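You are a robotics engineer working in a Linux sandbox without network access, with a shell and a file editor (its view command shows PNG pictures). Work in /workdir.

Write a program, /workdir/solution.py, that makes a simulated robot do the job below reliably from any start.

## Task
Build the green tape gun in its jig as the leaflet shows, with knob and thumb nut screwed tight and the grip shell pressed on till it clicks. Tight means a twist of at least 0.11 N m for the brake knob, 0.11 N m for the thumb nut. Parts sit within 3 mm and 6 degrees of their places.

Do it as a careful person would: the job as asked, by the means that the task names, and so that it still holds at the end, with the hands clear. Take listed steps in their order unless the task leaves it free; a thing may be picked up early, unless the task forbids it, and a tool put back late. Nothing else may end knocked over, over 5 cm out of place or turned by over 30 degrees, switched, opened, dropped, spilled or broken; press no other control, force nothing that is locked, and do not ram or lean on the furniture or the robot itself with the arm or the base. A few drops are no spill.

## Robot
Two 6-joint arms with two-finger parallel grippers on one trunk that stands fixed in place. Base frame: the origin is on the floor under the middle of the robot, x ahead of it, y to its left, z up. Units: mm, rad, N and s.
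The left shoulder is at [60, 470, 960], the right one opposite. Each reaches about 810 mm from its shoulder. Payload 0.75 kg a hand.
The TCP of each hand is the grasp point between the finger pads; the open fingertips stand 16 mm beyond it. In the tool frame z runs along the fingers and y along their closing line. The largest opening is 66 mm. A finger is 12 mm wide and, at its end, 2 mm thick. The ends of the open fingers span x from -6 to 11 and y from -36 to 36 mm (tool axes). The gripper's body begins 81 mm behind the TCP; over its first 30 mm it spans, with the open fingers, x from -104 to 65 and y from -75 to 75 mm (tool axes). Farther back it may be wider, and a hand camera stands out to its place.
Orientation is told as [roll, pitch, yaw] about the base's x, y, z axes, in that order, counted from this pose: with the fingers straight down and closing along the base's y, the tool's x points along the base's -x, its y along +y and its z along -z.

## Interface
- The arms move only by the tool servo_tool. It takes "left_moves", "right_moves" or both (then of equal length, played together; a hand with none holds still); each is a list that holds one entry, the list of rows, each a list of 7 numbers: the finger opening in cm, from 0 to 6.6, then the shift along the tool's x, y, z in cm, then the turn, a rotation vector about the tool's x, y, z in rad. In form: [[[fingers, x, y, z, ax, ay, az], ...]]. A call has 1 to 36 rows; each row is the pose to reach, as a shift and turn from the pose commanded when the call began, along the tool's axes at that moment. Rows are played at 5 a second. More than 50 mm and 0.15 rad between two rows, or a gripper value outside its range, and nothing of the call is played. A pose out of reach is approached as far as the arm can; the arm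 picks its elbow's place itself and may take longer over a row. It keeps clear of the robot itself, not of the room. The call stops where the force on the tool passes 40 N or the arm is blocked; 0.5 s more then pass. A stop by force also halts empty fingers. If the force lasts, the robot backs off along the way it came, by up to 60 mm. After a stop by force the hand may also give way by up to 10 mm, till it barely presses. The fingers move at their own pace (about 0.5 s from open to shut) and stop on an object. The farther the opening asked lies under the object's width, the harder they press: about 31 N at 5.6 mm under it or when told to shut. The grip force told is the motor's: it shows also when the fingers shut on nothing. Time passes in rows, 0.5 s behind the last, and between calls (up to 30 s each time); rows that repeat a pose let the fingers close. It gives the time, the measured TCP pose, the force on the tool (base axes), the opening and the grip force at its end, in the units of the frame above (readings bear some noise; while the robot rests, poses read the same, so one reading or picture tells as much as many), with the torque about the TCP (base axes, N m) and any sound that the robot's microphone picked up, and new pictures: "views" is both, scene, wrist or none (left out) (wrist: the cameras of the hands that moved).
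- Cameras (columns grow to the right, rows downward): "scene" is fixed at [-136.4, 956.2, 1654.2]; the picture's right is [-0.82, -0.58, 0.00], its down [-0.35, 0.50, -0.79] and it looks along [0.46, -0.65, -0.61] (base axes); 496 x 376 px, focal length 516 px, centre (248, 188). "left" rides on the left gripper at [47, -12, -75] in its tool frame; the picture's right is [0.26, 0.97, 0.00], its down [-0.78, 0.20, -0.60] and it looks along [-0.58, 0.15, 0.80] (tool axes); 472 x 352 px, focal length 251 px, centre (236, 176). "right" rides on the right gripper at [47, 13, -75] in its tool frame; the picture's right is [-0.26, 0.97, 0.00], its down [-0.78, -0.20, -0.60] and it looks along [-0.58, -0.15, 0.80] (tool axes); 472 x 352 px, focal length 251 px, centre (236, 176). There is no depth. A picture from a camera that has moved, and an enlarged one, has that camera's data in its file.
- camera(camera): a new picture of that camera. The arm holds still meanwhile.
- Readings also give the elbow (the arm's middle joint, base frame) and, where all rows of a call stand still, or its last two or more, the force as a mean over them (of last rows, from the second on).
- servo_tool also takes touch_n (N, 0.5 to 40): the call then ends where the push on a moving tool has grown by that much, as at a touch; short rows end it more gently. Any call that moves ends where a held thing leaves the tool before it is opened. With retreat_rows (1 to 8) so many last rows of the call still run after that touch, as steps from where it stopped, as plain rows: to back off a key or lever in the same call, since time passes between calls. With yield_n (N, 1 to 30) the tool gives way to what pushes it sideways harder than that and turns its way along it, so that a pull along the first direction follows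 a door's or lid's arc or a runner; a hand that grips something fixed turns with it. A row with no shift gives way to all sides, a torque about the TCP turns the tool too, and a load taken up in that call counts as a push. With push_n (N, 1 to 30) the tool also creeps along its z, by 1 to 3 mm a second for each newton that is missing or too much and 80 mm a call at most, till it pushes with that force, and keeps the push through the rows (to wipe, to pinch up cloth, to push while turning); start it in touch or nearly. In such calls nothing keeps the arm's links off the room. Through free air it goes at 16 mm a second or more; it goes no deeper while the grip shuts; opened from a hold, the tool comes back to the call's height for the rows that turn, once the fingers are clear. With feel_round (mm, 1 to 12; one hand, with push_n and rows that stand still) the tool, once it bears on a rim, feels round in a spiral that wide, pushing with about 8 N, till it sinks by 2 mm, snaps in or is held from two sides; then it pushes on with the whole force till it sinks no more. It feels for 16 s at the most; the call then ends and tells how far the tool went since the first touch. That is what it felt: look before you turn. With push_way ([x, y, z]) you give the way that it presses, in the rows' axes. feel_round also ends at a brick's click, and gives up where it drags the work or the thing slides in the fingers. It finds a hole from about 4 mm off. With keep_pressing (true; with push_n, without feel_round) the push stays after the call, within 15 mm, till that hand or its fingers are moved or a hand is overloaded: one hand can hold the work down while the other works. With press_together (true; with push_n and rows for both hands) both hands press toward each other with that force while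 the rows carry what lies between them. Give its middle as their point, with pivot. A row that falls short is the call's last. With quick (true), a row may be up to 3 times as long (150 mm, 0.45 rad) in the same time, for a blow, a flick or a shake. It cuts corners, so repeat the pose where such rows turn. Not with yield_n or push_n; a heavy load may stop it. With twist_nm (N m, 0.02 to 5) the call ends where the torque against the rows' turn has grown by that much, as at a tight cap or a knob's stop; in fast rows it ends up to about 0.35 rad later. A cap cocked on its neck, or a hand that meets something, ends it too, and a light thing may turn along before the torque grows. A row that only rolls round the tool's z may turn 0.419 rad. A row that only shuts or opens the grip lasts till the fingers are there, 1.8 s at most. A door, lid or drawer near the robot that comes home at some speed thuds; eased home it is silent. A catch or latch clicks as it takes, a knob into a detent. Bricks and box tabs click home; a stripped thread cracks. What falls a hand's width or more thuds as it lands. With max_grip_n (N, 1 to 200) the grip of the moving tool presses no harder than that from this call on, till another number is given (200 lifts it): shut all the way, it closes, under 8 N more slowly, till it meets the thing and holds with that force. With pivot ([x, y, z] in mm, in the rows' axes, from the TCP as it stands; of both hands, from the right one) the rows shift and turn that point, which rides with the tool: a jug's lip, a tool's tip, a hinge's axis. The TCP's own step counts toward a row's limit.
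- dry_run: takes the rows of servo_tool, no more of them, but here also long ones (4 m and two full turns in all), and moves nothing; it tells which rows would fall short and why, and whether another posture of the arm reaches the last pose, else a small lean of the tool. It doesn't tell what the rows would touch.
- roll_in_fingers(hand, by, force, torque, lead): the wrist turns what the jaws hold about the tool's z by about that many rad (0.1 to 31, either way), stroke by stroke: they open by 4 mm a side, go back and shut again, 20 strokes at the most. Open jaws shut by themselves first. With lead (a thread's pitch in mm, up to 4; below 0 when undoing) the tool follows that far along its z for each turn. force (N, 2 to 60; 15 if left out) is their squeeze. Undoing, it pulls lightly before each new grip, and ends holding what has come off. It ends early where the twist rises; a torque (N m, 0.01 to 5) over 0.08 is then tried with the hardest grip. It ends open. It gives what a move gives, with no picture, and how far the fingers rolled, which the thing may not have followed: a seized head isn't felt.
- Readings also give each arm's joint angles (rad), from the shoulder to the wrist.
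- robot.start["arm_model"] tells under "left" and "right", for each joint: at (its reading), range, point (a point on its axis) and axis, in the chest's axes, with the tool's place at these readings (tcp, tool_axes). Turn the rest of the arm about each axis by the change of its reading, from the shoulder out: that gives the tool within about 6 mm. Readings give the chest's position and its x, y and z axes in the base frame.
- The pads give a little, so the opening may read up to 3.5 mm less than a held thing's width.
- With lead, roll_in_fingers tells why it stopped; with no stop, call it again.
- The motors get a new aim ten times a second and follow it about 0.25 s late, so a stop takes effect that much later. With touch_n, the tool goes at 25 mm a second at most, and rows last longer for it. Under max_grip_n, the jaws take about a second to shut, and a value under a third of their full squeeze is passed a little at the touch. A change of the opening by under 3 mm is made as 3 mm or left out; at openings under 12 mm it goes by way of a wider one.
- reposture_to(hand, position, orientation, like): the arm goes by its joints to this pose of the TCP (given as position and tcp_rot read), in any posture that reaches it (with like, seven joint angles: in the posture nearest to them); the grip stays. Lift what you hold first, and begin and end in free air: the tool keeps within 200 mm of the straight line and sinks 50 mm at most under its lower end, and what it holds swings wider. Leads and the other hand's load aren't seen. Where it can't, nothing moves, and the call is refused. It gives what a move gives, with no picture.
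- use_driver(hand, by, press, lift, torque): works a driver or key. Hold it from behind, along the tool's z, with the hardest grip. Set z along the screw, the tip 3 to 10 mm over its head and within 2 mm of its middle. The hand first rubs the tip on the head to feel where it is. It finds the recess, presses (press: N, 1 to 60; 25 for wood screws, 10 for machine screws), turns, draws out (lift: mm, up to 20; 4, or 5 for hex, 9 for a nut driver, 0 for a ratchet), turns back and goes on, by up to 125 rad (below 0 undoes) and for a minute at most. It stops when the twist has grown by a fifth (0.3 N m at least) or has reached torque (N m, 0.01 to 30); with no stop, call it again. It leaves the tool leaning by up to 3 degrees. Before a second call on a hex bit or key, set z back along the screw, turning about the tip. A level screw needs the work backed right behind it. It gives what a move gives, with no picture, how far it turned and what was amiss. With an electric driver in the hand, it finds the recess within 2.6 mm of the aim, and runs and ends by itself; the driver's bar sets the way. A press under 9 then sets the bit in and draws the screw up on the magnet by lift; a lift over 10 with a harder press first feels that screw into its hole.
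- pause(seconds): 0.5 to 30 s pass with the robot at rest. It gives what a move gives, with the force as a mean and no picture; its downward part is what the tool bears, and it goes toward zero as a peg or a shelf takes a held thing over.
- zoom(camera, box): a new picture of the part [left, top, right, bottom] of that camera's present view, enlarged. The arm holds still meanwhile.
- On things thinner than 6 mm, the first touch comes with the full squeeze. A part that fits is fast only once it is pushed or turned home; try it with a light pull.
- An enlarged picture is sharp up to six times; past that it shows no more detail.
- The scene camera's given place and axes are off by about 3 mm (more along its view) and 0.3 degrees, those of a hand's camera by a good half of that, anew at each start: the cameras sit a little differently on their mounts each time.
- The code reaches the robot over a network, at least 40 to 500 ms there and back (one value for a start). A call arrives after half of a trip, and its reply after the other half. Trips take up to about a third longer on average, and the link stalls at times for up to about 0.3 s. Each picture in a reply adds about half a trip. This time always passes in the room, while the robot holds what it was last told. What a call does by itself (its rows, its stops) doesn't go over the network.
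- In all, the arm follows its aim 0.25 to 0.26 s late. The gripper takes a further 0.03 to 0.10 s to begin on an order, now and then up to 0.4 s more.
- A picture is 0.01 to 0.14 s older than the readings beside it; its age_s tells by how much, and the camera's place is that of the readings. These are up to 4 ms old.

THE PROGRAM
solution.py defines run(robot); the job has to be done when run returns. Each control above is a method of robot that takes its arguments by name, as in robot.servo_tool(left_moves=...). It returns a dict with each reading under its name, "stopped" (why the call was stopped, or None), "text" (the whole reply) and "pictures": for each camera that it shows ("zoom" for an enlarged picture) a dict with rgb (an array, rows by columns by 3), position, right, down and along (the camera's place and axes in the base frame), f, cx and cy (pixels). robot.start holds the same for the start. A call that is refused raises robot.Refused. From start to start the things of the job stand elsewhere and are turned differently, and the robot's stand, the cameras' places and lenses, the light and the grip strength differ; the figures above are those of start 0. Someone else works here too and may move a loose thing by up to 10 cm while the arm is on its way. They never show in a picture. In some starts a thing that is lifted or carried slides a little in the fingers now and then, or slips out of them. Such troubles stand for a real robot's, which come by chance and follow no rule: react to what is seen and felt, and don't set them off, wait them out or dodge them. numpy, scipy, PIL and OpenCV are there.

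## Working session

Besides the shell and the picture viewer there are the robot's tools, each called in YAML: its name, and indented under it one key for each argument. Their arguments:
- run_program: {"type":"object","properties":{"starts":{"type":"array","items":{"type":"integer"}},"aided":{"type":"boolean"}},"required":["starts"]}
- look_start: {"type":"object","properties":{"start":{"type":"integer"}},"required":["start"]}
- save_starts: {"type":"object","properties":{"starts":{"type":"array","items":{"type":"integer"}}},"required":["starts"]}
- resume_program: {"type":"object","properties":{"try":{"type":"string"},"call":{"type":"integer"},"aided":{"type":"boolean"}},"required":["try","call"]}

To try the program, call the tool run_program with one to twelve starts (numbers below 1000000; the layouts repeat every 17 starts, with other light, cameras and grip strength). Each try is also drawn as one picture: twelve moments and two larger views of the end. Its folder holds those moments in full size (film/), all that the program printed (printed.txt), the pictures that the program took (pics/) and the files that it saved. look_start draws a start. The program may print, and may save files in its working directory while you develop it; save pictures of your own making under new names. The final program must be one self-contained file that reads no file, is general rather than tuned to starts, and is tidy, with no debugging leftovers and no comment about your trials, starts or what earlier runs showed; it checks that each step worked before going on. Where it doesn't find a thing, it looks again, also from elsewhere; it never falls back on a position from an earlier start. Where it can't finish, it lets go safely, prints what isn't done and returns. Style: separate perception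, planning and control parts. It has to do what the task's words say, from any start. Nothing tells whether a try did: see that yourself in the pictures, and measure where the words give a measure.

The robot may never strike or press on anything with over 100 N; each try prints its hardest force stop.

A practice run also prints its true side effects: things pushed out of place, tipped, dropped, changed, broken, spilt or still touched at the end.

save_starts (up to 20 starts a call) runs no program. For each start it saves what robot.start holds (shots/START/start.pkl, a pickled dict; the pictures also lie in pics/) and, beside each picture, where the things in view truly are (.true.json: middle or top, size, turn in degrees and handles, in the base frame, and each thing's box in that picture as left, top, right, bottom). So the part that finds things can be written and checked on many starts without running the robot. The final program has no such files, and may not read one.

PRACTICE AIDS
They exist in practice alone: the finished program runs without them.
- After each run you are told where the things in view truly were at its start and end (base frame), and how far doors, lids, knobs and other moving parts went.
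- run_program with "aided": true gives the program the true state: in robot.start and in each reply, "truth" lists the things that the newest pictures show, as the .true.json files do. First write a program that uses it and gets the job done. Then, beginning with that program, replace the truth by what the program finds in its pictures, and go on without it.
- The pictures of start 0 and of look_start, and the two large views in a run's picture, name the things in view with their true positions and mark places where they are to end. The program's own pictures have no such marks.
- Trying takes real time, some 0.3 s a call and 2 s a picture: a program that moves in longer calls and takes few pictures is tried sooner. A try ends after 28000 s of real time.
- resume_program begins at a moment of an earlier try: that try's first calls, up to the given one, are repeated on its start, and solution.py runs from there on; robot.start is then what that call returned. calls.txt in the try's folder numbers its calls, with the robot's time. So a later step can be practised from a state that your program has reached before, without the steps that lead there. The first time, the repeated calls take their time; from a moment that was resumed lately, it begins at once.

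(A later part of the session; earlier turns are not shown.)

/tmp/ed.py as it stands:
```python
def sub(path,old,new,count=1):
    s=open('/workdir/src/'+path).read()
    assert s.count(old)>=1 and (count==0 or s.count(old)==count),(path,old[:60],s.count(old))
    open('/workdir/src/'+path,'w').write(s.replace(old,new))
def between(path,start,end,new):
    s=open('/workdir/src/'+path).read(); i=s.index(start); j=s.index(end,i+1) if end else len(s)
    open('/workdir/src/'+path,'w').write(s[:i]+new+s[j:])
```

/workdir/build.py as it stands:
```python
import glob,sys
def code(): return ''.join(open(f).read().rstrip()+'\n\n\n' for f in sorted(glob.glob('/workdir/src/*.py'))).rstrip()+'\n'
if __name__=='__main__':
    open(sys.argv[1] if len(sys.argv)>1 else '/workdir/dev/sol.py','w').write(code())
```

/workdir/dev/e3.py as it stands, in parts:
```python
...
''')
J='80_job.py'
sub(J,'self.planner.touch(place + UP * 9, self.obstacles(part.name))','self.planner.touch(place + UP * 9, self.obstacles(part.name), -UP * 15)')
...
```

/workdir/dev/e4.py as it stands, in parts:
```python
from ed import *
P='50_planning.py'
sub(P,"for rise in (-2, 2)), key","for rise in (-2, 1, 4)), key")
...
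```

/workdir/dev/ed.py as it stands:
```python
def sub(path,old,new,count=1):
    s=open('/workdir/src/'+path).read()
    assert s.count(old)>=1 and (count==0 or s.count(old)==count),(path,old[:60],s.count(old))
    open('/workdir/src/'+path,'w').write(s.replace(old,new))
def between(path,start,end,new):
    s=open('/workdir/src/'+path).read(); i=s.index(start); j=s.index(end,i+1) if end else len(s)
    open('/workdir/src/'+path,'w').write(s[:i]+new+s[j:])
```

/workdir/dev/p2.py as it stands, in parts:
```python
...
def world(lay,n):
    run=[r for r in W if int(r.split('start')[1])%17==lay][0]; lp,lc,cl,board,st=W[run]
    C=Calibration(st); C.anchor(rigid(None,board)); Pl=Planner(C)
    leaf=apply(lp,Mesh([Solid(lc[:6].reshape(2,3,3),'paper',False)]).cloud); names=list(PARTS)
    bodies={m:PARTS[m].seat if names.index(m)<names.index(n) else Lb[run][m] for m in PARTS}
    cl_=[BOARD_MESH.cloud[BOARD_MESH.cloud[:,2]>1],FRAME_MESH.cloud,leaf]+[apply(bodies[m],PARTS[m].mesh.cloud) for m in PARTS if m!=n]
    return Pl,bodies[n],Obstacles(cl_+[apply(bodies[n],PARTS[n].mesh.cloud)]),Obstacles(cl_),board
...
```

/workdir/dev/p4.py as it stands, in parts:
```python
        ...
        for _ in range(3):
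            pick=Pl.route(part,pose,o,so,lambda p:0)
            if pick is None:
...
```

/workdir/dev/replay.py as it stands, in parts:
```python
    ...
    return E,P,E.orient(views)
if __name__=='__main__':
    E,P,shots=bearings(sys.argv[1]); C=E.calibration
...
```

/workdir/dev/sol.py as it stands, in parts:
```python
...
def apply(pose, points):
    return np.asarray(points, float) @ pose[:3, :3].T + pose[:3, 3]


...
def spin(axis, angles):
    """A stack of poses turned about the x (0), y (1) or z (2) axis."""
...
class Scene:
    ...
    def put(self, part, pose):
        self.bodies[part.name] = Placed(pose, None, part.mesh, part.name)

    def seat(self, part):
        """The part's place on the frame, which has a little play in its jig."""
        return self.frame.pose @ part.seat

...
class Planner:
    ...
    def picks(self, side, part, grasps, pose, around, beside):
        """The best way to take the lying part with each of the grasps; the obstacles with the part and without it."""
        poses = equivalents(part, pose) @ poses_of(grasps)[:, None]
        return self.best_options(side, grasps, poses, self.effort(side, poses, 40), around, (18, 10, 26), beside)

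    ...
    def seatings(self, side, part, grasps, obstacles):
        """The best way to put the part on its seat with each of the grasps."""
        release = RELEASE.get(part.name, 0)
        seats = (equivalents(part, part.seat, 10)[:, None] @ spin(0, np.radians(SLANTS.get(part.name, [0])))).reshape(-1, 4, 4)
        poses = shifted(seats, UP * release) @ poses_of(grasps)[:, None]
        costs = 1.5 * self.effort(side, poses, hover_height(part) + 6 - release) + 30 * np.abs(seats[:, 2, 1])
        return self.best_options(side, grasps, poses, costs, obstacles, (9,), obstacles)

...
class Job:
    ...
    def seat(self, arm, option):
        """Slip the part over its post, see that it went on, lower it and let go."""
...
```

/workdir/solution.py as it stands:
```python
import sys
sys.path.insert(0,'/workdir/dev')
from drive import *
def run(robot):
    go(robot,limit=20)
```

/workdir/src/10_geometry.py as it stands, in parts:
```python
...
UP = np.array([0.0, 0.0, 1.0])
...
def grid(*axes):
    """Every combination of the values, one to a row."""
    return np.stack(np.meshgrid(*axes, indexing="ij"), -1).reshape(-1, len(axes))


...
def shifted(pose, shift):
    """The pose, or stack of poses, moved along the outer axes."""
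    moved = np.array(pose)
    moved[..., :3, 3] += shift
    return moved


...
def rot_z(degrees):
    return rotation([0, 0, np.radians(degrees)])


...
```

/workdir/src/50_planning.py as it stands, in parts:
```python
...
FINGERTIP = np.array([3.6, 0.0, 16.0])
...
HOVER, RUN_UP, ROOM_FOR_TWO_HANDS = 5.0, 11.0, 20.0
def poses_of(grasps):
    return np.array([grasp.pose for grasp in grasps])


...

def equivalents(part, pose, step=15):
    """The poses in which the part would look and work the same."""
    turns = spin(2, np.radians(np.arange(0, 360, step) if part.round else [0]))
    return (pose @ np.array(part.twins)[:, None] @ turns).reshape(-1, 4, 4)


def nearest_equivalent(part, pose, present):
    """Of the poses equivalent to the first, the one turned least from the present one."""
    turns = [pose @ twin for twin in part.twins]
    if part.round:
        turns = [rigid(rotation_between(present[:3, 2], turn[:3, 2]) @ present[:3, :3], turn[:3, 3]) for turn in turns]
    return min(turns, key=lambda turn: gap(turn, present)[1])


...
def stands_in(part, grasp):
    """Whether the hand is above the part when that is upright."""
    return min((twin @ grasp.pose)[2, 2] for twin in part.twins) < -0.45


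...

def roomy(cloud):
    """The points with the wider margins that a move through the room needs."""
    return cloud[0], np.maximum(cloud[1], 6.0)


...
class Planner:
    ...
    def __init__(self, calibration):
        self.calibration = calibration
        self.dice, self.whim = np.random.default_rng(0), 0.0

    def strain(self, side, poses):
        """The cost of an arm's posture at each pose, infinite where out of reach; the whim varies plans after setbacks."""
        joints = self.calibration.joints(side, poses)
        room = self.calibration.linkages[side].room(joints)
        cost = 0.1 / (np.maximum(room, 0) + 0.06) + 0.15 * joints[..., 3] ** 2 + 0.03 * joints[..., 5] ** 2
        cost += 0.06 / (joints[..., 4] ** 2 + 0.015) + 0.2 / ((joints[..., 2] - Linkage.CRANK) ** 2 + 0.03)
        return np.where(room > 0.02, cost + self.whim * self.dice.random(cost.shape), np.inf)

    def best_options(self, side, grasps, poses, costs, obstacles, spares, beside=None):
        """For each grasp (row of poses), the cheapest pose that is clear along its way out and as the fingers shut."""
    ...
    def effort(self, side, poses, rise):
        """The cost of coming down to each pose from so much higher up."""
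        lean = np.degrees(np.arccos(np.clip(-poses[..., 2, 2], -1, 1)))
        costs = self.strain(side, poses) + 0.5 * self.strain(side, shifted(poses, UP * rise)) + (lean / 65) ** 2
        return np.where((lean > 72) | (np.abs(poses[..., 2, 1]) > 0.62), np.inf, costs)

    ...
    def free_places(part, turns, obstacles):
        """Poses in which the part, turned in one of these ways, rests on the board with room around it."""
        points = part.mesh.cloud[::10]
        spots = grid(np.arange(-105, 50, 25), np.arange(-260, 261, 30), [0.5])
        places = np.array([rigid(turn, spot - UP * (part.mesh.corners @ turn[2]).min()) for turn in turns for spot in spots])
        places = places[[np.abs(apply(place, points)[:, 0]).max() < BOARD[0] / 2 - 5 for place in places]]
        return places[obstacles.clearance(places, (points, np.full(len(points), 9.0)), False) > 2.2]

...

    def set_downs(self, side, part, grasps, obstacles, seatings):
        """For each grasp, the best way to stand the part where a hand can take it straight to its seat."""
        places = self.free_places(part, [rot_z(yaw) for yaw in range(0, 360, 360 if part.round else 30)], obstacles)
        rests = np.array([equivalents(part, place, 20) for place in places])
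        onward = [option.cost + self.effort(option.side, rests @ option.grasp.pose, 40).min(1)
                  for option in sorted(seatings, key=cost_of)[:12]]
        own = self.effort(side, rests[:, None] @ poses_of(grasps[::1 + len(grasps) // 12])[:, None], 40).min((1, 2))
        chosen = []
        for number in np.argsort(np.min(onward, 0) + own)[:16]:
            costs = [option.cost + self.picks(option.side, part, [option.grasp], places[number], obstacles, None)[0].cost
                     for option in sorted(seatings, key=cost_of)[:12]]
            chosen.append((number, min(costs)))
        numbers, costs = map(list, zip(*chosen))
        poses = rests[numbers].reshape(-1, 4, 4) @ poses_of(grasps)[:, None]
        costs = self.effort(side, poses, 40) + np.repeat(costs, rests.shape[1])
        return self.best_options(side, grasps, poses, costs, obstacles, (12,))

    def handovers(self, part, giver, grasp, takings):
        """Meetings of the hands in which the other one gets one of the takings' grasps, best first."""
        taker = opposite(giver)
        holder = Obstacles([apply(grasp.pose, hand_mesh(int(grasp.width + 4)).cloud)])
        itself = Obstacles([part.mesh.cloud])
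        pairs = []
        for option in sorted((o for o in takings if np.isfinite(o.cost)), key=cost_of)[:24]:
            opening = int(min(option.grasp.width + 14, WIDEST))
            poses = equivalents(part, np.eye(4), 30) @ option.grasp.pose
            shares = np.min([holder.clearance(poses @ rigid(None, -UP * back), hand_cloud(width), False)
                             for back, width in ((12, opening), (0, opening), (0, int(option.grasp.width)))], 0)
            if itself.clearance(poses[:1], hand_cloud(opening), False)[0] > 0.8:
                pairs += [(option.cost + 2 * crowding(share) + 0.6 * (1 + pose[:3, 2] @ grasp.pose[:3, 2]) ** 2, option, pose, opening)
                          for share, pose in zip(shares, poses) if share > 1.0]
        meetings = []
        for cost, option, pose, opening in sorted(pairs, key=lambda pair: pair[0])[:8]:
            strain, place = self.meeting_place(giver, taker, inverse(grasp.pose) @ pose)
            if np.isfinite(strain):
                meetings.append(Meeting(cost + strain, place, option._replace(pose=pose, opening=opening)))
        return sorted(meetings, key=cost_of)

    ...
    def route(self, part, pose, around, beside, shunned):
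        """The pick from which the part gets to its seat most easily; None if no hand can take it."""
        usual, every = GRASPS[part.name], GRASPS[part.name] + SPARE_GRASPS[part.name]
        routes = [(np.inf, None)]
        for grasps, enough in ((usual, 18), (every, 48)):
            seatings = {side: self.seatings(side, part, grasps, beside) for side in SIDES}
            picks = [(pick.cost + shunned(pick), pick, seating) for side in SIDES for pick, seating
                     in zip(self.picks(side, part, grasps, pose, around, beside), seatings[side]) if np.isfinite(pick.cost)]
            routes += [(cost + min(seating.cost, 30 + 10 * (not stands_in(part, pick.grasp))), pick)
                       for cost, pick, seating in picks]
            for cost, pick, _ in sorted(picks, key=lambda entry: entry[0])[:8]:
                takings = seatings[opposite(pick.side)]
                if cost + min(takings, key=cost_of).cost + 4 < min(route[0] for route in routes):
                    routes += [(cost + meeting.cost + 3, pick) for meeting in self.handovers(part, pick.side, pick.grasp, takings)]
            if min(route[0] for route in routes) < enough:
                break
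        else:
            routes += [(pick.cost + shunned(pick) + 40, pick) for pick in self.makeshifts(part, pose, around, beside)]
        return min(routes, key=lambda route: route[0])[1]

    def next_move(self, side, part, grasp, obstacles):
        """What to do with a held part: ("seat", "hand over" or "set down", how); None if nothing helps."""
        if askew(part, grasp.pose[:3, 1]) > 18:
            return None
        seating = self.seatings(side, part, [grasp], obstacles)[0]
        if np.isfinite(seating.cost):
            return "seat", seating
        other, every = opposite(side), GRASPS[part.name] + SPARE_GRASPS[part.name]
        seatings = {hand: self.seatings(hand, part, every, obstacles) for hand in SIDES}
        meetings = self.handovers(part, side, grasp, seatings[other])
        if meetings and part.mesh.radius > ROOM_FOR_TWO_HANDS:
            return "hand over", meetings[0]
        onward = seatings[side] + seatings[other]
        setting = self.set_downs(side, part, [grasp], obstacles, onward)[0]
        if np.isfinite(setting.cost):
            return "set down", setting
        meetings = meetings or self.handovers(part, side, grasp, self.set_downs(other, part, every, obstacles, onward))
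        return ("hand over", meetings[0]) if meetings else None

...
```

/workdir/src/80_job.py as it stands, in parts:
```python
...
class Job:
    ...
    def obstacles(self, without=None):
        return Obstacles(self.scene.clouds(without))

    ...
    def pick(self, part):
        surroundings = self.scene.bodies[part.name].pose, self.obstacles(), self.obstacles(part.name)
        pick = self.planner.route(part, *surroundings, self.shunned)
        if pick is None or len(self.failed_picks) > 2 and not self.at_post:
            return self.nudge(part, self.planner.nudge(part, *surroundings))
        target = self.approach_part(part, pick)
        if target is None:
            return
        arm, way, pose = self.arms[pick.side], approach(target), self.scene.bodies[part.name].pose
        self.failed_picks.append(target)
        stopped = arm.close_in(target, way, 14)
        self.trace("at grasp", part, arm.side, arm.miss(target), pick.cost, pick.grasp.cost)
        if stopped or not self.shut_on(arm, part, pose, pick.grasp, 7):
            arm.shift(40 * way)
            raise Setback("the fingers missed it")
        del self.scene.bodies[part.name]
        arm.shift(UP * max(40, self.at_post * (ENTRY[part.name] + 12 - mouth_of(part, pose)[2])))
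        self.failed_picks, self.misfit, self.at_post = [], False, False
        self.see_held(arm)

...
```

View /tmp/m.png

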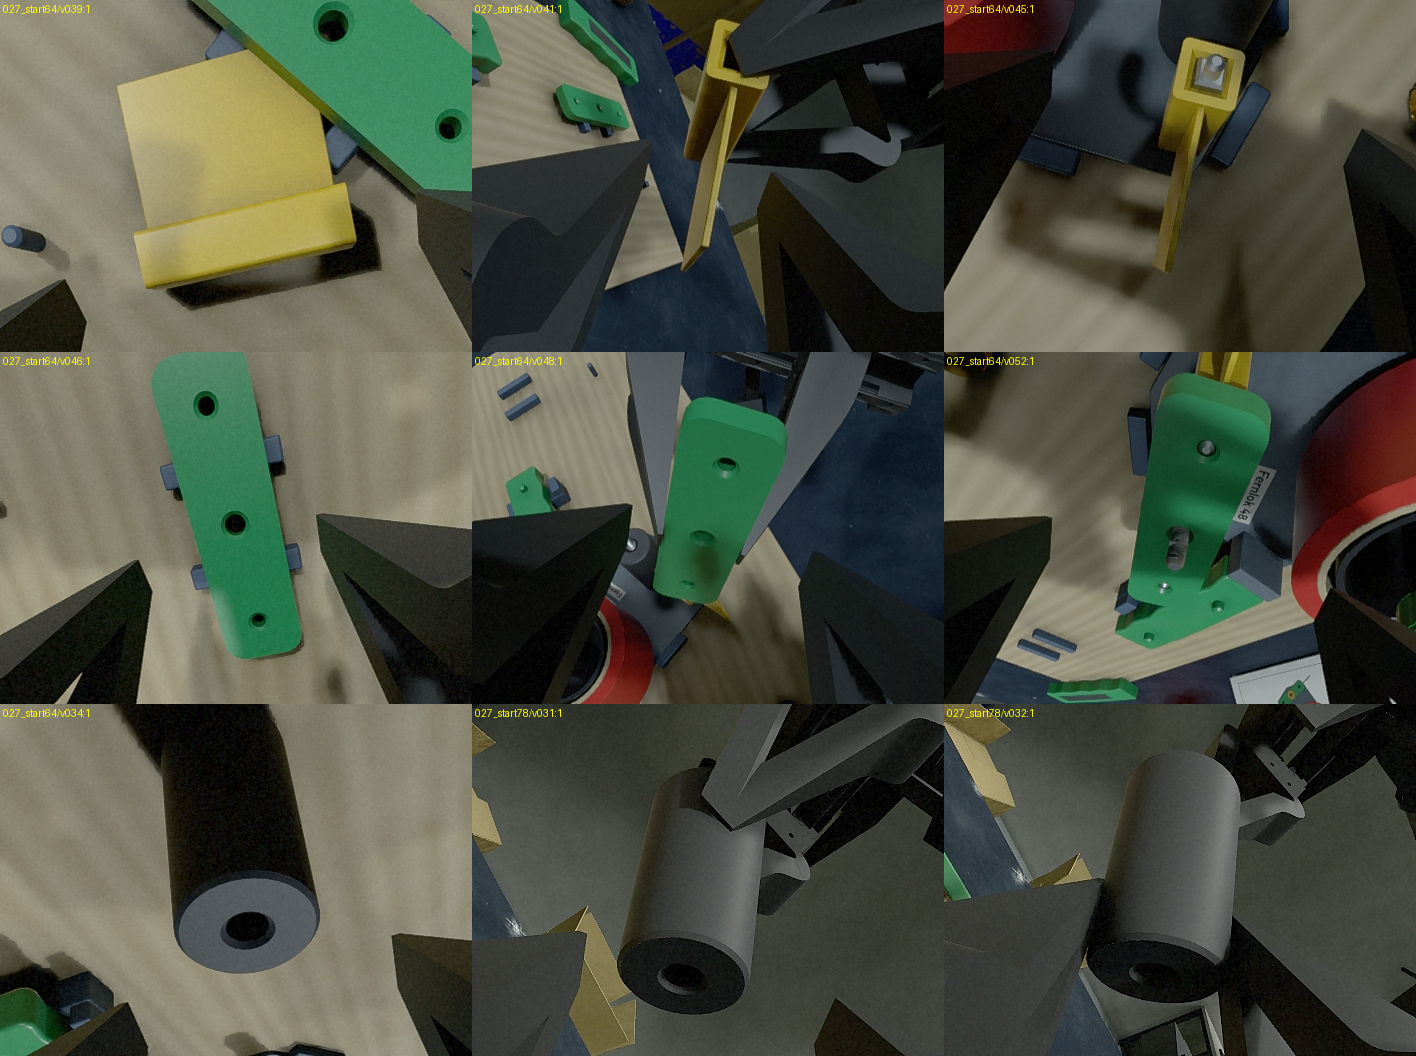

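```bash
cd /workdir/dev; grep -n "equivalents(" ../src/*.py | grep -v nearest | cut -c1-150; python3 - <<'E'
from ed import *
between('50_planning.py','def equivalents(part','def nearest_equivalent','''def right_way_up(part, pose):
    """Of the poses in which the part looks the same, the most upright one."""
    return max((pose @ twin for twin in part.twins), key=lambda turn: round(turn[2, 2], 3))


''')
sub('50_planning.py','''        self.dice, self.whim = np.random.default_rng(0), 0.0
''','''        self.dice, self.whim = np.random.default_rng(0), 0.0
        self.may_flip = False

    def equivalents(self, part, pose, step=15):
        """The poses in which the part would look and work the same; one that was found upright is kept so."""
        turns = spin(2, np.radians(np.arange(0, 360, step) if part.round else [0]))
        twins = np.array([twin for twin in part.twins if self.may_flip or twin[2, 2] > 0])
        return (pose @ twins[:, None] @ turns).reshape(-1, 4, 4)
''')
s=open('/workdir/src/50_planning.py').read()
import re
s=re.sub(r'(?<![_. ])equivalents\(part',r'self.equivalents(part',s); s=re.sub(r'(?<!def) equivalents\(part',r' self.equivalents(part',s)
open('/workdir/src/50_planning.py','w').write(s)
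sub('80_job.py','''        surroundings = self.scene.bodies[part.name].pose, self.obstacles(), self.obstacles(part.name)
''','''        self.scene.put(part, right_way_up(part, self.scene.bodies[part.name].pose))
        surroundings = self.scene.bodies[part.name].pose, self.obstacles(), self.obstacles(part.name)
        self.planner.may_flip = surroundings[0][2, 2] < 0.7
''')
E
grep -n "equivalents(" ../src/*.py | grep -v nearest | cut -c1-150; sed -i 's/            pick=Pl.route/            pose=right_way_up(part,pose); Pl.may_flip=pose[2,2]<.7; pick=Pl.route/' p4.py
cd ..; python3 build.py; cd dev;  export OMP_NUM_THREADS=1; P=washer,roll,guide,rubber,wiper,cheek; (python3 p4.py 0,1,2,3,4,5,6 $P > /tmp/a.txt 2>&1 &  python3 p4.py 7,9,10,12,14,15,16 $P > /tmp/b.txt 2>&1; wait); cat /tmp/a.txt /tmp/b.txt
```

```text
../src/50_planning.py:72:def equivalents(part, pose, step=15):
../src/50_planning.py:305:        poses = equivalents(part, pose) @ poses_of(grasps)[:, None]
../src/50_planning.py:360:        seats = (equivalents(part, part.seat, 10)[:, None] @ spin(0, np.radians(SLANTS.get(part.name, [0])))).reshape(-1, 4,
../src/50_planning.py:389:        rests = np.array([equivalents(part, place, 20) for place in places])
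../src/50_planning.py:411:            poses = equivalents(part, np.eye(4), 30) @ option.grasp.pose
../src/50_planning.py:270:    def equivalents(self, part, pose, step=15):
../src/50_planning.py:311:        poses = self.equivalents(part, pose) @ poses_of(grasps)[:, None]
../src/50_planning.py:366:        seats = (self.equivalents(part, part.seat, 10)[:, None] @ spin(0, np.radians(SLANTS.get(part.name, [0])))).reshape(-
../src/50_planning.py:395:        rests = np.array([self.equivalents(part, place, 20) for place in places])
../src/50_planning.py:417:            poses = self.equivalents(part, np.eye(4), 30) @ option.grasp.pose
0 was:Ls0.9(2) rol:Ls1.1(4) gui:R~s0.7(11) rub:Ls1.4(3) wip:R*hs1.1(5) che:Raside0Ls1.8(21)
1 was:Ls0.7(1) rol:Ls0.8(2) gui:Rs1.0(6) rub:Rs0.6(2) wip:Rhs1.2(5) che:Rhs1.0(6)
2 was:Ls0.8(2) rol:Ls0.8(4) gui:Rs1.0(6) rub:Rs0.7(3) wip:Rhs1.7(3) che:Rhs1.3(4)
3 was:Ls0.8(1) rol:Ls0.8(4) gui:Rs1.0(5) rub:Rs0.7(3) wip:Rhs1.7(3) che:R*hs1.3(8)
4 was:Ls0.7(1) rol:Ls0.8(3) gui:Rs1.0(5) rub:Rs0.6(2) wip:Rhs1.2(3) che:Rhs1.1(5)
5 was:Ls1.0(1) rol:Ls1.1(4) gui:Rs0.7(5) rub:Rs0.9(2) wip:R*<23>s0.8(2) che:Raside0Ls1.7(19)
6 was:Ls0.7(1) rol:Ls0.8(3) gui:Rs1.0(4) rub:Rs0.6(3) wip:Rhs1.2(4) che:Rhs1.0(6)
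7 was:Ls0.7(2) rol:Ls0.8(3) gui:Rs1.0(5) rub:Rs0.6(3) wip:Rhs1.2(6) che:Rhs1.0(5)
9 was:Ls0.7(2) rol:Ls0.8(3) gui:Rs1.0(5) rub:Rs0.6(2) wip:Rhs1.2(3) che:Rhs1.0(7)
10 was:Ls0.9(2) rol:Ls0.8(3) gui:Rs0.8(3) rub:Rs0.7(4) wip:R*hs1.0(3) che:Rhs1.3(6)
12 was:Ls0.7(1) rol:Ls0.8(3) gui:Rs1.0(5) rub:Rs0.6(3) wip:Rhs1.2(4) che:Rhs1.0(6)
14 was:Ls0.9(2) rol:Ls0.8(3) gui:Rs0.8(6) rub:Ls1.3(2) wip:R*<24>s0.6(2) che:Rhs1.3(6)
15 was:Ls0.7(1) rol:Ls0.8(3) gui:Rhs0.7(11) rub:Rs0.6(2) wip:R*<23>s1.2(2) che:Rhs1.0(6)
16 was:Ls0.7(1) rol:Ls0.8(2) gui:Rs1.0(4) rub:Rs1.3(1) wip:Rhs1.2(3) che:Rhs1.0(5)
```

```bash
cd /workdir/dev; cat > q5.py <<'E'
from p2 import *
np.set_printoptions(precision=1,suppress=True,linewidth=200)
for lay,n in ((0,'cheek'),(5,'wiper')):
    Pl,pose,o,so,board=world(lay,n); part=PARTS[n]; pose=right_way_up(part,pose); Pl.may_flip=False
    every=GRASPS[n]+SPARE_GRASPS[n]
    for side in SIDES:
        S=sorted(Pl.seatings(side,part,every,so),key=cost_of); print(lay,n,side,sum(np.isfinite(s.cost) for s in S))
        for s in S[:14]:
            if np.isfinite(s.cost): print('   ',round(s.cost,1),apply(s.grasp.pose,FINGERTIP),s.grasp.pose[:3,2]*10,s.grasp.width)
    P=sorted(Pl.picks('right',part,every,pose,o,so),key=cost_of)
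    for s in P[:5]: print('  pick',round(s.cost,1),apply(s.grasp.pose,FINGERTIP),s.grasp.pose[:3,2]*10,s.grasp.width)
E
OMP_NUM_THREADS=1 python3 q5.py
```

```text
0 cheek left 123
    1.6 [23.1  0.  -1.4] [-1.7  0.  -9.8] 28
    1.7 [24.   0.  -1.5] [  0.   0. -10.] 28
    1.8 [22.3  0.  -1.2] [-3.4  0.  -9.4] 28
    1.9 [24.9  0.  -1.4] [ 1.7  0.  -9.8] 28
    1.9 [25.7  0.  -1.2] [ 3.4  0.  -9.4] 28
    1.9 [35.1  0.  -1.4] [-1.7  0.  -9.8] 28
    2.0 [36.   0.  -1.5] [  0.   0. -10.] 28
    2.1 [24.9 -0.  -1.4] [ 1.7 -0.  -9.8] 28
    2.1 [34.3  0.  -1.2] [-3.4  0.  -9.4] 28
    2.2 [37.7  0.  -1.2] [ 3.4  0.  -9.4] 28
    2.2 [36.9 -0.  -1.4] [ 1.7 -0.  -9.8] 28
    2.3 [23.1  0.  -1.4] [-1.7  0.  -9.8] 28
    2.3 [26.5  0.  -0.8] [ 5.   0.  -8.7] 28
    2.3 [22.3  0.  -1.2] [-3.4  0.  -9.4] 28
0 cheek right 0
  pick 1.1 [ 0.9  0.  -1.4] [ 1.7  0.  -9.8] 28
  pick 1.1 [-0.9  0.  -1.4] [-1.7  0.  -9.8] 28
  pick 1.2 [-0.9  0.  -1.4] [-1.7  0.  -9.8] 28
  pick 1.2 [ 0.9 -0.  -1.4] [ 1.7 -0.  -9.8] 28
  pick 1.3 [ 1.7  0.  -1.2] [ 3.4  0.  -9.4] 28
5 wiper left 37
    1.4 [-1.6  0.  34.2] [-2.6  0.  -9.7] 13.8
    1.6 [ 0.  0. 34.] [  0.   0. -10.] 13.8
    1.7 [-1.6  0.  24.2] [-2.6  0.  -9.7] 13.8
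    1.9 [ 0.  0. 24.] [  0.   0. -10.] 13.8
    2.0 [-3.   0.  34.8] [-5.   0.  -8.7] 13.8
    2.0 [-1.6  0.  34.2] [-2.6  0.  -9.7] 13.8
    2.3 [ 0.  0. 34.] [  0.   0. -10.] 13.8
    2.4 [-1.6  0.  24.2] [-2.6  0.  -9.7] 13.8
    2.4 [-3.   0.  34.8] [-5.   0.  -8.7] 13.8
    2.4 [-3.   0.  24.8] [-5.   0.  -8.7] 13.8
    2.6 [ 0.  0. 24.] [  0.   0. -10.] 13.8
    2.8 [-3.   0.  24.8] [-5.   0.  -8.7] 13.8
    2.8 [-5.2  0.  37. ] [-8.7  0.  -5. ] 13.8
    3.2 [-5.2  0.  27. ] [-8.7  0.  -5. ] 13.8
5 wiper right 13
    5.3 [ 0.   3.4 39. ] [ 0.  -7.7 -6.4] 13.8
    5.4 [-0.   3.4 39. ] [-0.  -7.7 -6.4] 13.8
    5.4 [ 0.   3.5 38.9] [ 0.  -6.4 -7.7] 13.8
    5.6 [-0.   3.5 38.9] [-0.  -6.4 -7.7] 13.8
    5.7 [-0.   3.4 24.8] [-0.  -7.7 -6.4] 13.8
    5.9 [-0.   3.2 39.2] [-0.  -8.7 -5. ] 13.8
    6.0 [ 0.   3.2 39.2] [ 0.  -8.7 -5. ] 13.8
    6.1 [ 0.   3.2 25. ] [ 0.  -8.7 -5. ] 13.8
    6.2 [-0.   3.1 39.5] [-0.  -9.4 -3.4] 13.8
    6.4 [-0.   3.4 10.5] [-0.  -7.7 -6.4] 13.8
    7.1 [-0.   3.2 25. ] [-0.  -8.7 -5. ] 13.8
    7.2 [ 0.   3.4 24.8] [ 0.  -7.7 -6.4] 13.8
    8.0 [ 0.   3.4 10.5] [ 0.  -7.7 -6.4] 13.8
  pick 0.9 [-1.6  0.  34.2] [-2.6  0.  -9.7] 13.8
  pick 1.0 [ 0.  0. 34.] [  0.   0. -10.] 13.8
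  pick 1.1 [-1.6  0.  34.2] [-2.6  0.  -9.7] 13.8
  pick 1.2 [ 0.  0. 34.] [  0.   0. -10.] 13.8
  pick 1.3 [-1.6  0.  24.2] [-2.6  0.  -9.7] 13.8
```

```bash
cd /workdir/dev; python3 - <<'E'
from ed import *
between('50_planning.py','    def set_downs(self','    def handovers(self','''    def set_downs(self, side, part, grasps, obstacles, seatings):
        """For each grasp, the best way to stand the part where a hand can take it straight to its seat."""
        places = self.free_places(part, [rot_z(yaw) for yaw in range(0, 360, 360 if part.round else 30)], obstacles)
        rests = np.array([self.equivalents(part, place, 20) for place in places])
        seatings = sorted(seatings, key=lambda option: option.cost + 50 * (overhang(option.grasp) > -0.9))[:12]
        onward = [option.cost + self.effort(option.side, rests @ option.grasp.pose, 40).min(1) for option in seatings]
        own = self.effort(side, rests[:, None] @ poses_of(grasps[::1 + len(grasps) // 12])[:, None], 40).min((1, 2))
        numbers = np.argsort(np.min(onward, 0) + own)[:16]
        costs = [min(option.cost + self.picks(option.side, part, [option.grasp], places[number], obstacles, None)[0].cost
                     for option in seatings) for number in numbers]
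        drops = np.clip([overhang(grasp) + 2.5 for grasp in grasps], 0, 5)
        poses = shifted(rests[numbers].reshape(-1, 4, 4) @ poses_of(grasps)[:, None], np.outer(drops, UP)[:, None])
        costs = self.effort(side, poses, 40) + np.repeat(costs, rests.shape[1])
        return self.best_options(side, grasps, poses, costs, obstacles, (12,))

''')
sub('50_planning.py','''def roomy(cloud):''','''def overhang(grasp):
    """How far the fingertips reach under the upright part."""
    return -apply(grasp.pose, FINGERTIP + grid([-5, 5], [-grasp.width / 2, grasp.width / 2], [0]))[:, 2].min()


def roomy(cloud):''')
sub('50_planning.py','min(seating.cost, 30 + 10 * (not stands_in(part, pick.grasp)))','min(seating.cost, 18 + 22 * (not stands_in(part, pick.grasp)))')
sub('50_planning.py','''            for cost, pick, _ in sorted(picks, key=lambda entry: entry[0])[:8]:
''','''            picks.sort(key=lambda entry: entry[0])
            for cost, pick, _ in picks[:6] + picks[6:66:5]:
''')
sub('50_planning.py','if meetings and part.mesh.radius > ROOM_FOR_TWO_HANDS:','if meetings and meetings[0].cost < 15 and part.mesh.radius > ROOM_FOR_TWO_HANDS:')
E
grep -n "def shifted" -A6 ../src/10_geometry.py
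cd ..; python3 build.py; cd dev;  export OMP_NUM_THREADS=1; P=guide,rubber,wiper,cheek,nut,shell,knob; (python3 p4.py 0,1,2,3,4,5,6 $P > /tmp/a.txt 2>&1 &  python3 p4.py 7,9,10,12,14,15,16 $P > /tmp/b.txt 2>&1; wait); cat /tmp/a.txt /tmp/b.txt
```

```text
31:def shifted(pose, shift):
32-    """The pose, or stack of poses, moved along the outer axes."""
33-    moved = np.array(pose)
34-    moved[..., :3, 3] += shift
35-    return moved
36-
37-
0 gui:R~s0.7(10) rub:Ls1.4(2) wip:R*hs1.1(6) che:Rhs1.6(8) nut:Rs0.6(4) she:Rs0.5(4) kno:Ls1.0(3)
1 gui:Rs1.0(6) rub:Rs0.6(2) wip:Rhs1.2(7) che:Rhs1.0(7) nut:Lhs0.9(12) she:SHOVE[[60.0, 11.0]]R~s0.6(13) kno:Ls0.8(2)
2 gui:Rs1.0(7) rub:Rs0.7(3) wip:Rhs1.7(3) che:Rhs1.3(4) nut:Ls0.8(6) she:Rs0.5(2) kno:Ls0.5(2)
3 gui:Rs1.0(5) rub:Rs0.7(3) wip:Rhs1.7(3) che:R*hs1.3(8) nut:Ls0.8(8) she:Rs0.5(3) kno:Ls0.5(3)
4 gui:Rs1.0(5) rub:Rs0.6(3) wip:Rhs1.2(4) che:Rhs1.0(8) nut:Rs0.9(6) she:RdRs0.6(12) kno:RdLs0.8(13)
5 gui:Rs0.7(5) rub:Rs0.9(2) wip:RdLs1.2(6) che:Rhs1.5(7) nut:Ls1.0(4) she:SHOVE[[61.0, 8.0]]Rs0.7(10) kno:Ls0.8(4)
6 gui:Rs1.0(5) rub:Rs0.6(3) wip:Rhs1.2(5) che:Rhs1.0(9) nut:Rs0.9(4) she:Rs0.5(1) kno:Ls0.8(2)
7 gui:Rs1.0(5) rub:Rs0.6(2) wip:Rhs1.2(9) che:Rhs1.0(6) nut:Rs0.9(3) she:R*hdRs0.7(13) kno:Ls0.8(1)
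9 gui:Rs1.0(5) rub:Rs0.6(2) wip:Rhs1.2(3) che:Rhs1.0(7) nut:Rs0.9(4) she:Rs0.6(3) kno:Ls0.8(3)
10 gui:Rs0.8(4) rub:Rs0.7(5) wip:R*hs1.0(4) che:Rhs1.2(9) nut:Rs0.7(5) she:Rs<11>0.3(2) kno:Ls0.9(4)
12 gui:Rs1.0(7) rub:Rs0.6(3) wip:Rhs1.2(4) che:Rhs1.0(7) nut:Lhs0.9(15) she:Rs0.5(1) kno:Ls0.8(1)
14 gui:Rs0.8(4) rub:Ls1.3(2) wip:RdLs1.3(4) che:Rhs1.0(5) nut:Rs0.7(2) she:SHOVE[[60.0, -13.0]]R<25>d<15>Rs0.4(7) kno:Ls0.9(2)
15 gui:Rhs0.7(8) rub:Rs0.6(2) wip:RdLs0.9(4) che:Rhs1.0(5) nut:Rs0.9(6) she:Rs0.6(2) kno:Ls0.8(2)
16 gui:Rs1.0(3) rub:Rs1.3(1) wip:Rhs1.2(4) che:Rhs1.0(6) nut:Rs0.9(4) she:Rs0.6(3) kno:Ls0.8(1)
```

```bash
cd /workdir; cat > build.py <<'E'
import glob,sys,re
def code(): return ''.join(open(f).read().rstrip()+'\n\n\n' for f in sorted(glob.glob('/workdir/src/*.py'))).rstrip()+'\n'
def final():
    s=re.sub(r'    def trace\(self, \*what\):\n        pass\n\n','',code())
    s=re.sub(r'^ *self\.trace\(.*\)\n','',s,flags=re.M)
    compile(s,'solution.py','exec'); return s
if __name__=='__main__':
    open('/workdir/dev/sol.py','w').write(code())
    if len(sys.argv)>1: open(sys.argv[1],'w').write(final())
E
cp solution.py dev/devsol.py; python3 build.py /tmp/final.py; wc /tmp/final.py
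```

```text
  2830  16575 142469 /tmp/final.py
```

run_program:
  starts: [65,63,51,66]
  aided: true

```text
start 65: the program ran to its end; ended at 2068 s after 934 calls; force stops 0; side effects: none; picture: runs/028_start65/film.png
truly, at the start (base frame, mm): felt washer middle [480.0, 225.0, 765.0], turned -90.0 degrees; tape hub middle [408.0, 96.0, 781.0], turned -155.0 degrees; red tape roll middle [526.0, 396.0, 778.0], turned -57.0 degrees; rubber roller middle [495.0, -110.0, 780.0], turned -90.0 degrees; guide roller middle [535.0, -166.0, 780.0], turned 20.0 degrees; tape wiper middle [577.0, -321.0, 765.0], turned 11.0 degrees; cheek plate middle [580.0, -205.0, 765.0], turned -90.0 degrees; brake knob middle [661.0, 213.0, 762.0], turned -138.0 degrees; thumb nut middle [465.0, -297.0, 760.0], turned 81.0 degrees; grip shell middle [700.0, -288.0, 755.0], turned -102.0 degrees; tape gun board middle [555.0, 50.0, 757.0], turned -90.0 degrees; tape gun frame middle [564.0, 39.0, 793.0], turned -90.0 degrees
truly, at the end (base frame, mm): tape hub middle [600.0, 125.0, 791.0], turned -54.0 degrees; red tape roll middle [600.0, 126.0, 788.0], turned -115.0 degrees; rubber roller middle [522.0, 75.0, 783.0], turned -109.0 degrees; guide roller middle [539.0, 44.0, 783.0], turned 79.0 degrees; tape wiper middle [497.0, 122.0, 783.0], turned -62.0 degrees; cheek plate middle [523.0, 75.0, 812.0], turned -62.0 degrees; brake knob middle [600.0, 125.0, 830.0], turned -121.0 degrees; thumb nut middle [523.0, 75.0, 822.0], turned 112.0 degrees; grip shell middle [597.0, -23.0, 790.0], turned -90.0 degrees
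truly, parts that move: orange gun brake knob turns from 0 (shut) to 180 (open) degrees: 0 at the start, 0 to 0 on the way, 0 at the end; orange gun hub turns from 0 (shut) to 360 (open) degrees: -0 at the start, -0 to -0 on the way, -0 at the end; first clear tape length turns from 0 (shut) to 140 (open) degrees: -0 at the start, -0 to -0 on the way, -0 at the end; second clear tape length turns from 0 (shut) to 140 (open) degrees: 0 at the start, 0 to 0 on the way, 0 at the end; orange gun tape guide turns from 0 (shut) to 38 (open) degrees: -0.2 at the start, -0.2 to -0.2 on the way, -0.2 at the end; third clear tape length turns from 0 (shut) to 140 (open) degrees: 0 at the start, 0 to 0 on the way, 0 at the end; orange gun roller turns from 0 (shut) to 360 (open) degrees: -0 at the start, -0 to -0 on the way, -0 at the end
shell: it has shifted in the fingers
shell: the arm was stopped (it could not keep to its way)
shell: it did not go onto its post
shell: it did not go onto its post
shell: it did not go onto its post
shell: it did not go onto its post
LEFT [] calls 934 cpu 257

start 63: the program ran to its end; ended at 1723 s after 683 calls; force stops 0; side effects: none; picture: runs/028_start63/film.png
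truly, at the start (base frame, mm): felt washer middle [480.0, 125.0, 765.0], turned -90.0 degrees; tape hub middle [453.0, 269.0, 784.0], turned 127.0 degrees; red tape roll middle [603.0, 312.0, 776.0], turned 96.0 degrees; rubber roller middle [653.0, -273.0, 780.0], turned -28.0 degrees; guide roller middle [540.0, -273.0, 780.0], turned -180.0 degrees; tape wiper middle [505.0, -384.0, 759.0], turned -164.0 degrees; cheek plate middle [580.0, -305.0, 765.0], turned -90.0 degrees; brake knob middle [631.0, 139.0, 762.0], turned 10.0 degrees; thumb nut middle [410.0, 154.0, 752.0], turned -91.0 degrees; grip shell middle [664.0, -384.0, 761.0], turned -177.0 degrees
truly, at the end (base frame, mm): tape hub middle [601.0, 25.0, 791.0], turned -162.0 degrees; red tape roll middle [601.0, 25.0, 788.0], turned 6.0 degrees; rubber roller middle [523.0, -25.0, 783.0], turned 41.0 degrees; guide roller middle [539.0, -56.0, 783.0], turned -111.0 degrees; tape wiper middle [497.0, 23.0, 783.0], turned -62.0 degrees; cheek plate middle [522.0, -25.0, 812.0], turned -62.0 degrees; brake knob middle [600.0, 25.0, 830.0], turned -56.0 degrees; thumb nut middle [522.0, -25.0, 822.0], turned -24.0 degrees; grip shell middle [596.0, -123.0, 790.0], turned -90.0 degrees
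truly, parts that move: orange gun brake knob turns from 0 (shut) to 180 (open) degrees: 0 at the start, 0 to 0 on the way, 0 at the end; orange gun hub turns from 0 (shut) to 360 (open) degrees: -0 at the start, -0 to -0 on the way, -0 at the end; orange gun tape guide turns from 0 (shut) to 38 (open) degrees: -0.2 at the start, -0.2 to -0.2 on the way, -0.2 at the end; first clear tape length turns from 0 (shut) to 140 (open) degrees: -0 at the start, -0 to -0 on the way, -0 at the end; second clear tape length turns from 0 (shut) to 140 (open) degrees: 0 at the start, 0 to 0 on the way, 0 at the end; orange gun roller turns from 0 (shut) to 360 (open) degrees: -0 at the start, -0 to -0 on the way, -0 at the end
LEFT [] calls 683 cpu 160

start 51: the program ran to its end; ended at 1375 s after 710 calls; force stops 0; side effects: none; picture: runs/028_start51/film.png
truly, at the start (base frame, mm): felt washer middle [430.0, 275.0, 765.0], turned -90.0 degrees; tape hub middle [415.0, 429.0, 784.0], turned 94.0 degrees; red tape roll middle [557.0, 386.0, 778.0], turned -114.0 degrees; rubber roller middle [445.0, -60.0, 780.0], turned -90.0 degrees; guide roller middle [662.0, -123.0, 747.0], turned -94.0 degrees; tape wiper middle [574.0, -175.0, 762.0], turned -103.0 degrees; cheek plate middle [530.0, -155.0, 765.0], turned -91.0 degrees; brake knob middle [545.0, 266.0, 762.0], turned -7.0 degrees; thumb nut middle [448.0, -240.0, 760.0], turned -6.0 degrees; grip shell middle [603.0, -262.0, 759.0], turned -112.0 degrees; tape gun frame middle [514.0, 89.0, 793.0], turned -90.0 degrees; tape gun board middle [505.0, 100.0, 757.0], turned -90.0 degrees; orange tape gun middle [802.0, -266.0, 782.0], turned 5.0 degrees
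truly, at the end (base frame, mm): tape hub middle [558.0, 191.0, 794.0], turned 33.0 degrees; red tape roll middle [558.0, 192.0, 790.0], turned -115.0 degrees; rubber roller middle [445.0, -60.0, 780.0], turned -90.0 degrees; guide roller middle [662.0, -123.0, 747.0], turned -94.0 degrees; tape wiper middle [575.0, -175.0, 762.0], turned -103.0 degrees; cheek plate middle [530.0, -155.0, 765.0], turned -91.0 degrees; brake knob middle [576.0, 186.0, 780.0], turned -99.0 degrees; thumb nut middle [448.0, -240.0, 760.0], turned -6.0 degrees; grip shell middle [603.0, -265.0, 759.0], turned -112.0 degrees; tape gun frame middle [519.0, 106.0, 797.0], turned -92.0 degrees; tape gun board middle [505.0, 100.0, 757.0], turned -90.0 degrees; tape gun leaflet middle [793.0, 100.0, 873.0], turned -91.0 degrees; clear tape roll middle [805.0, 583.0, 776.0], turned -89.0 degrees
truly, parts that move: orange gun brake knob turns from 0 (shut) to 180 (open) degrees: 0 at the start, 0 to 0 on the way, 0 at the end; orange gun hub turns from 0 (shut) to 360 (open) degrees: -0 at the start, -0 to -0 on the way, -0 at the end; orange gun tape guide turns from 0 (shut) to 38 (open) degrees: -0.2 at the start, -0.2 to -0.2 on the way, -0.2 at the end; first clear tape length turns from 0 (shut) to 140 (open) degrees: -0 at the start, -0 to -0 on the way, -0 at the end; second clear tape length turns from 0 (shut) to 140 (open) degrees: 0 at the start, 0 to 0 on the way, 0 at the end; orange gun roller turns from 0 (shut) to 360 (open) degrees: -0 at the start, -0 to -0 on the way, -0 at the end; orange gun wiper turns from -20 (shut) to 50 (open) degrees: 0 at the start, 0 to 0 on the way, 0 at the end
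knob: it did not go onto its post
knob: it did not go onto its post
knob: it did not go onto its post
knob: it did not go onto its post
knob: the other hand could not take it over
knob: it did not go onto its post
knob: it did not go onto its post
knob: it did not go onto its post
knob: it did not go onto its post
knob: it did not go onto its post
knob: it has shifted in the fingers
knob: not seen on its post
knob: not seen on its post
knob: no hand can take it as it seems to lie
knob: not seen on its post
LEFT ['knob', 'guide', 'rubber', 'wiper', 'cheek', 'nut', 'shell'] calls 710 cpu 266

start 66: the program ran to its end; ended at 1835 s after 724 calls; force stops 0; side effects: none; picture: runs/028_start66/film.png
truly, at the start (base frame, mm): felt washer middle [480.0, 125.0, 765.0], turned -90.0 degrees; tape hub middle [457.0, 223.0, 784.0], turned 73.0 degrees; red tape roll middle [624.0, 318.0, 775.0], turned -28.0 degrees; rubber roller middle [508.0, -225.0, 780.0], turned -107.0 degrees; guide roller middle [710.0, -186.0, 761.0], turned 36.0 degrees; tape wiper middle [490.0, -350.0, 779.0], turned 0.0 degrees; cheek plate middle [580.0, -305.0, 765.0], turned -90.0 degrees; brake knob middle [610.0, 128.0, 762.0], turned -14.0 degrees; thumb nut middle [387.0, -30.0, 746.0], turned -1.0 degrees; grip shell middle [667.0, -283.0, 761.0], turned -109.0 degrees
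truly, at the end (base frame, mm): tape hub middle [600.0, 24.0, 791.0], turned 150.0 degrees; red tape roll middle [600.0, 24.0, 788.0], turned -103.0 degrees; rubber roller middle [523.0, -26.0, 783.0], turned -100.0 degrees; guide roller middle [539.0, -57.0, 783.0], turned 108.0 degrees; tape wiper middle [497.0, 21.0, 783.0], turned -62.0 degrees; cheek plate middle [522.0, -26.0, 812.0], turned 118.0 degrees; brake knob middle [600.0, 24.0, 830.0], turned -4.0 degrees; thumb nut middle [522.0, -26.0, 822.0], turned -48.0 degrees; grip shell middle [597.0, -124.0, 790.0], turned -90.0 degrees
truly, parts that move: clear tape end turns from 0 (shut) to 140 (open) degrees: 0 at the start, 0 to 0 on the way, 0 at the end; orange gun brake knob turns from 0 (shut) to 180 (open) degrees: 0 at the start, 0 to 0 on the way, 0 at the end; orange gun hub turns from 0 (shut) to 360 (open) degrees: -0 at the start, -0 to -0 on the way, -0 at the end; orange gun tape guide turns from 0 (shut) to 38 (open) degrees: -0.2 at the start, -0.2 to -0.2 on the way, -0.2 at the end; first clear tape length turns from 0 (shut) to 140 (open) degrees: -0 at the start, -0 to -0 on the way, -0 at the end; orange gun roller turns from 0 (shut) to 360 (open) degrees: -0 at the start, -0 to -0 on the way, -0 at the end; second clear tape length turns from 0 (shut) to 140 (open) degrees: 0 at the start, 0 to 0 on the way, 0 at the end
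LEFT [] calls 724 cpu 178
```

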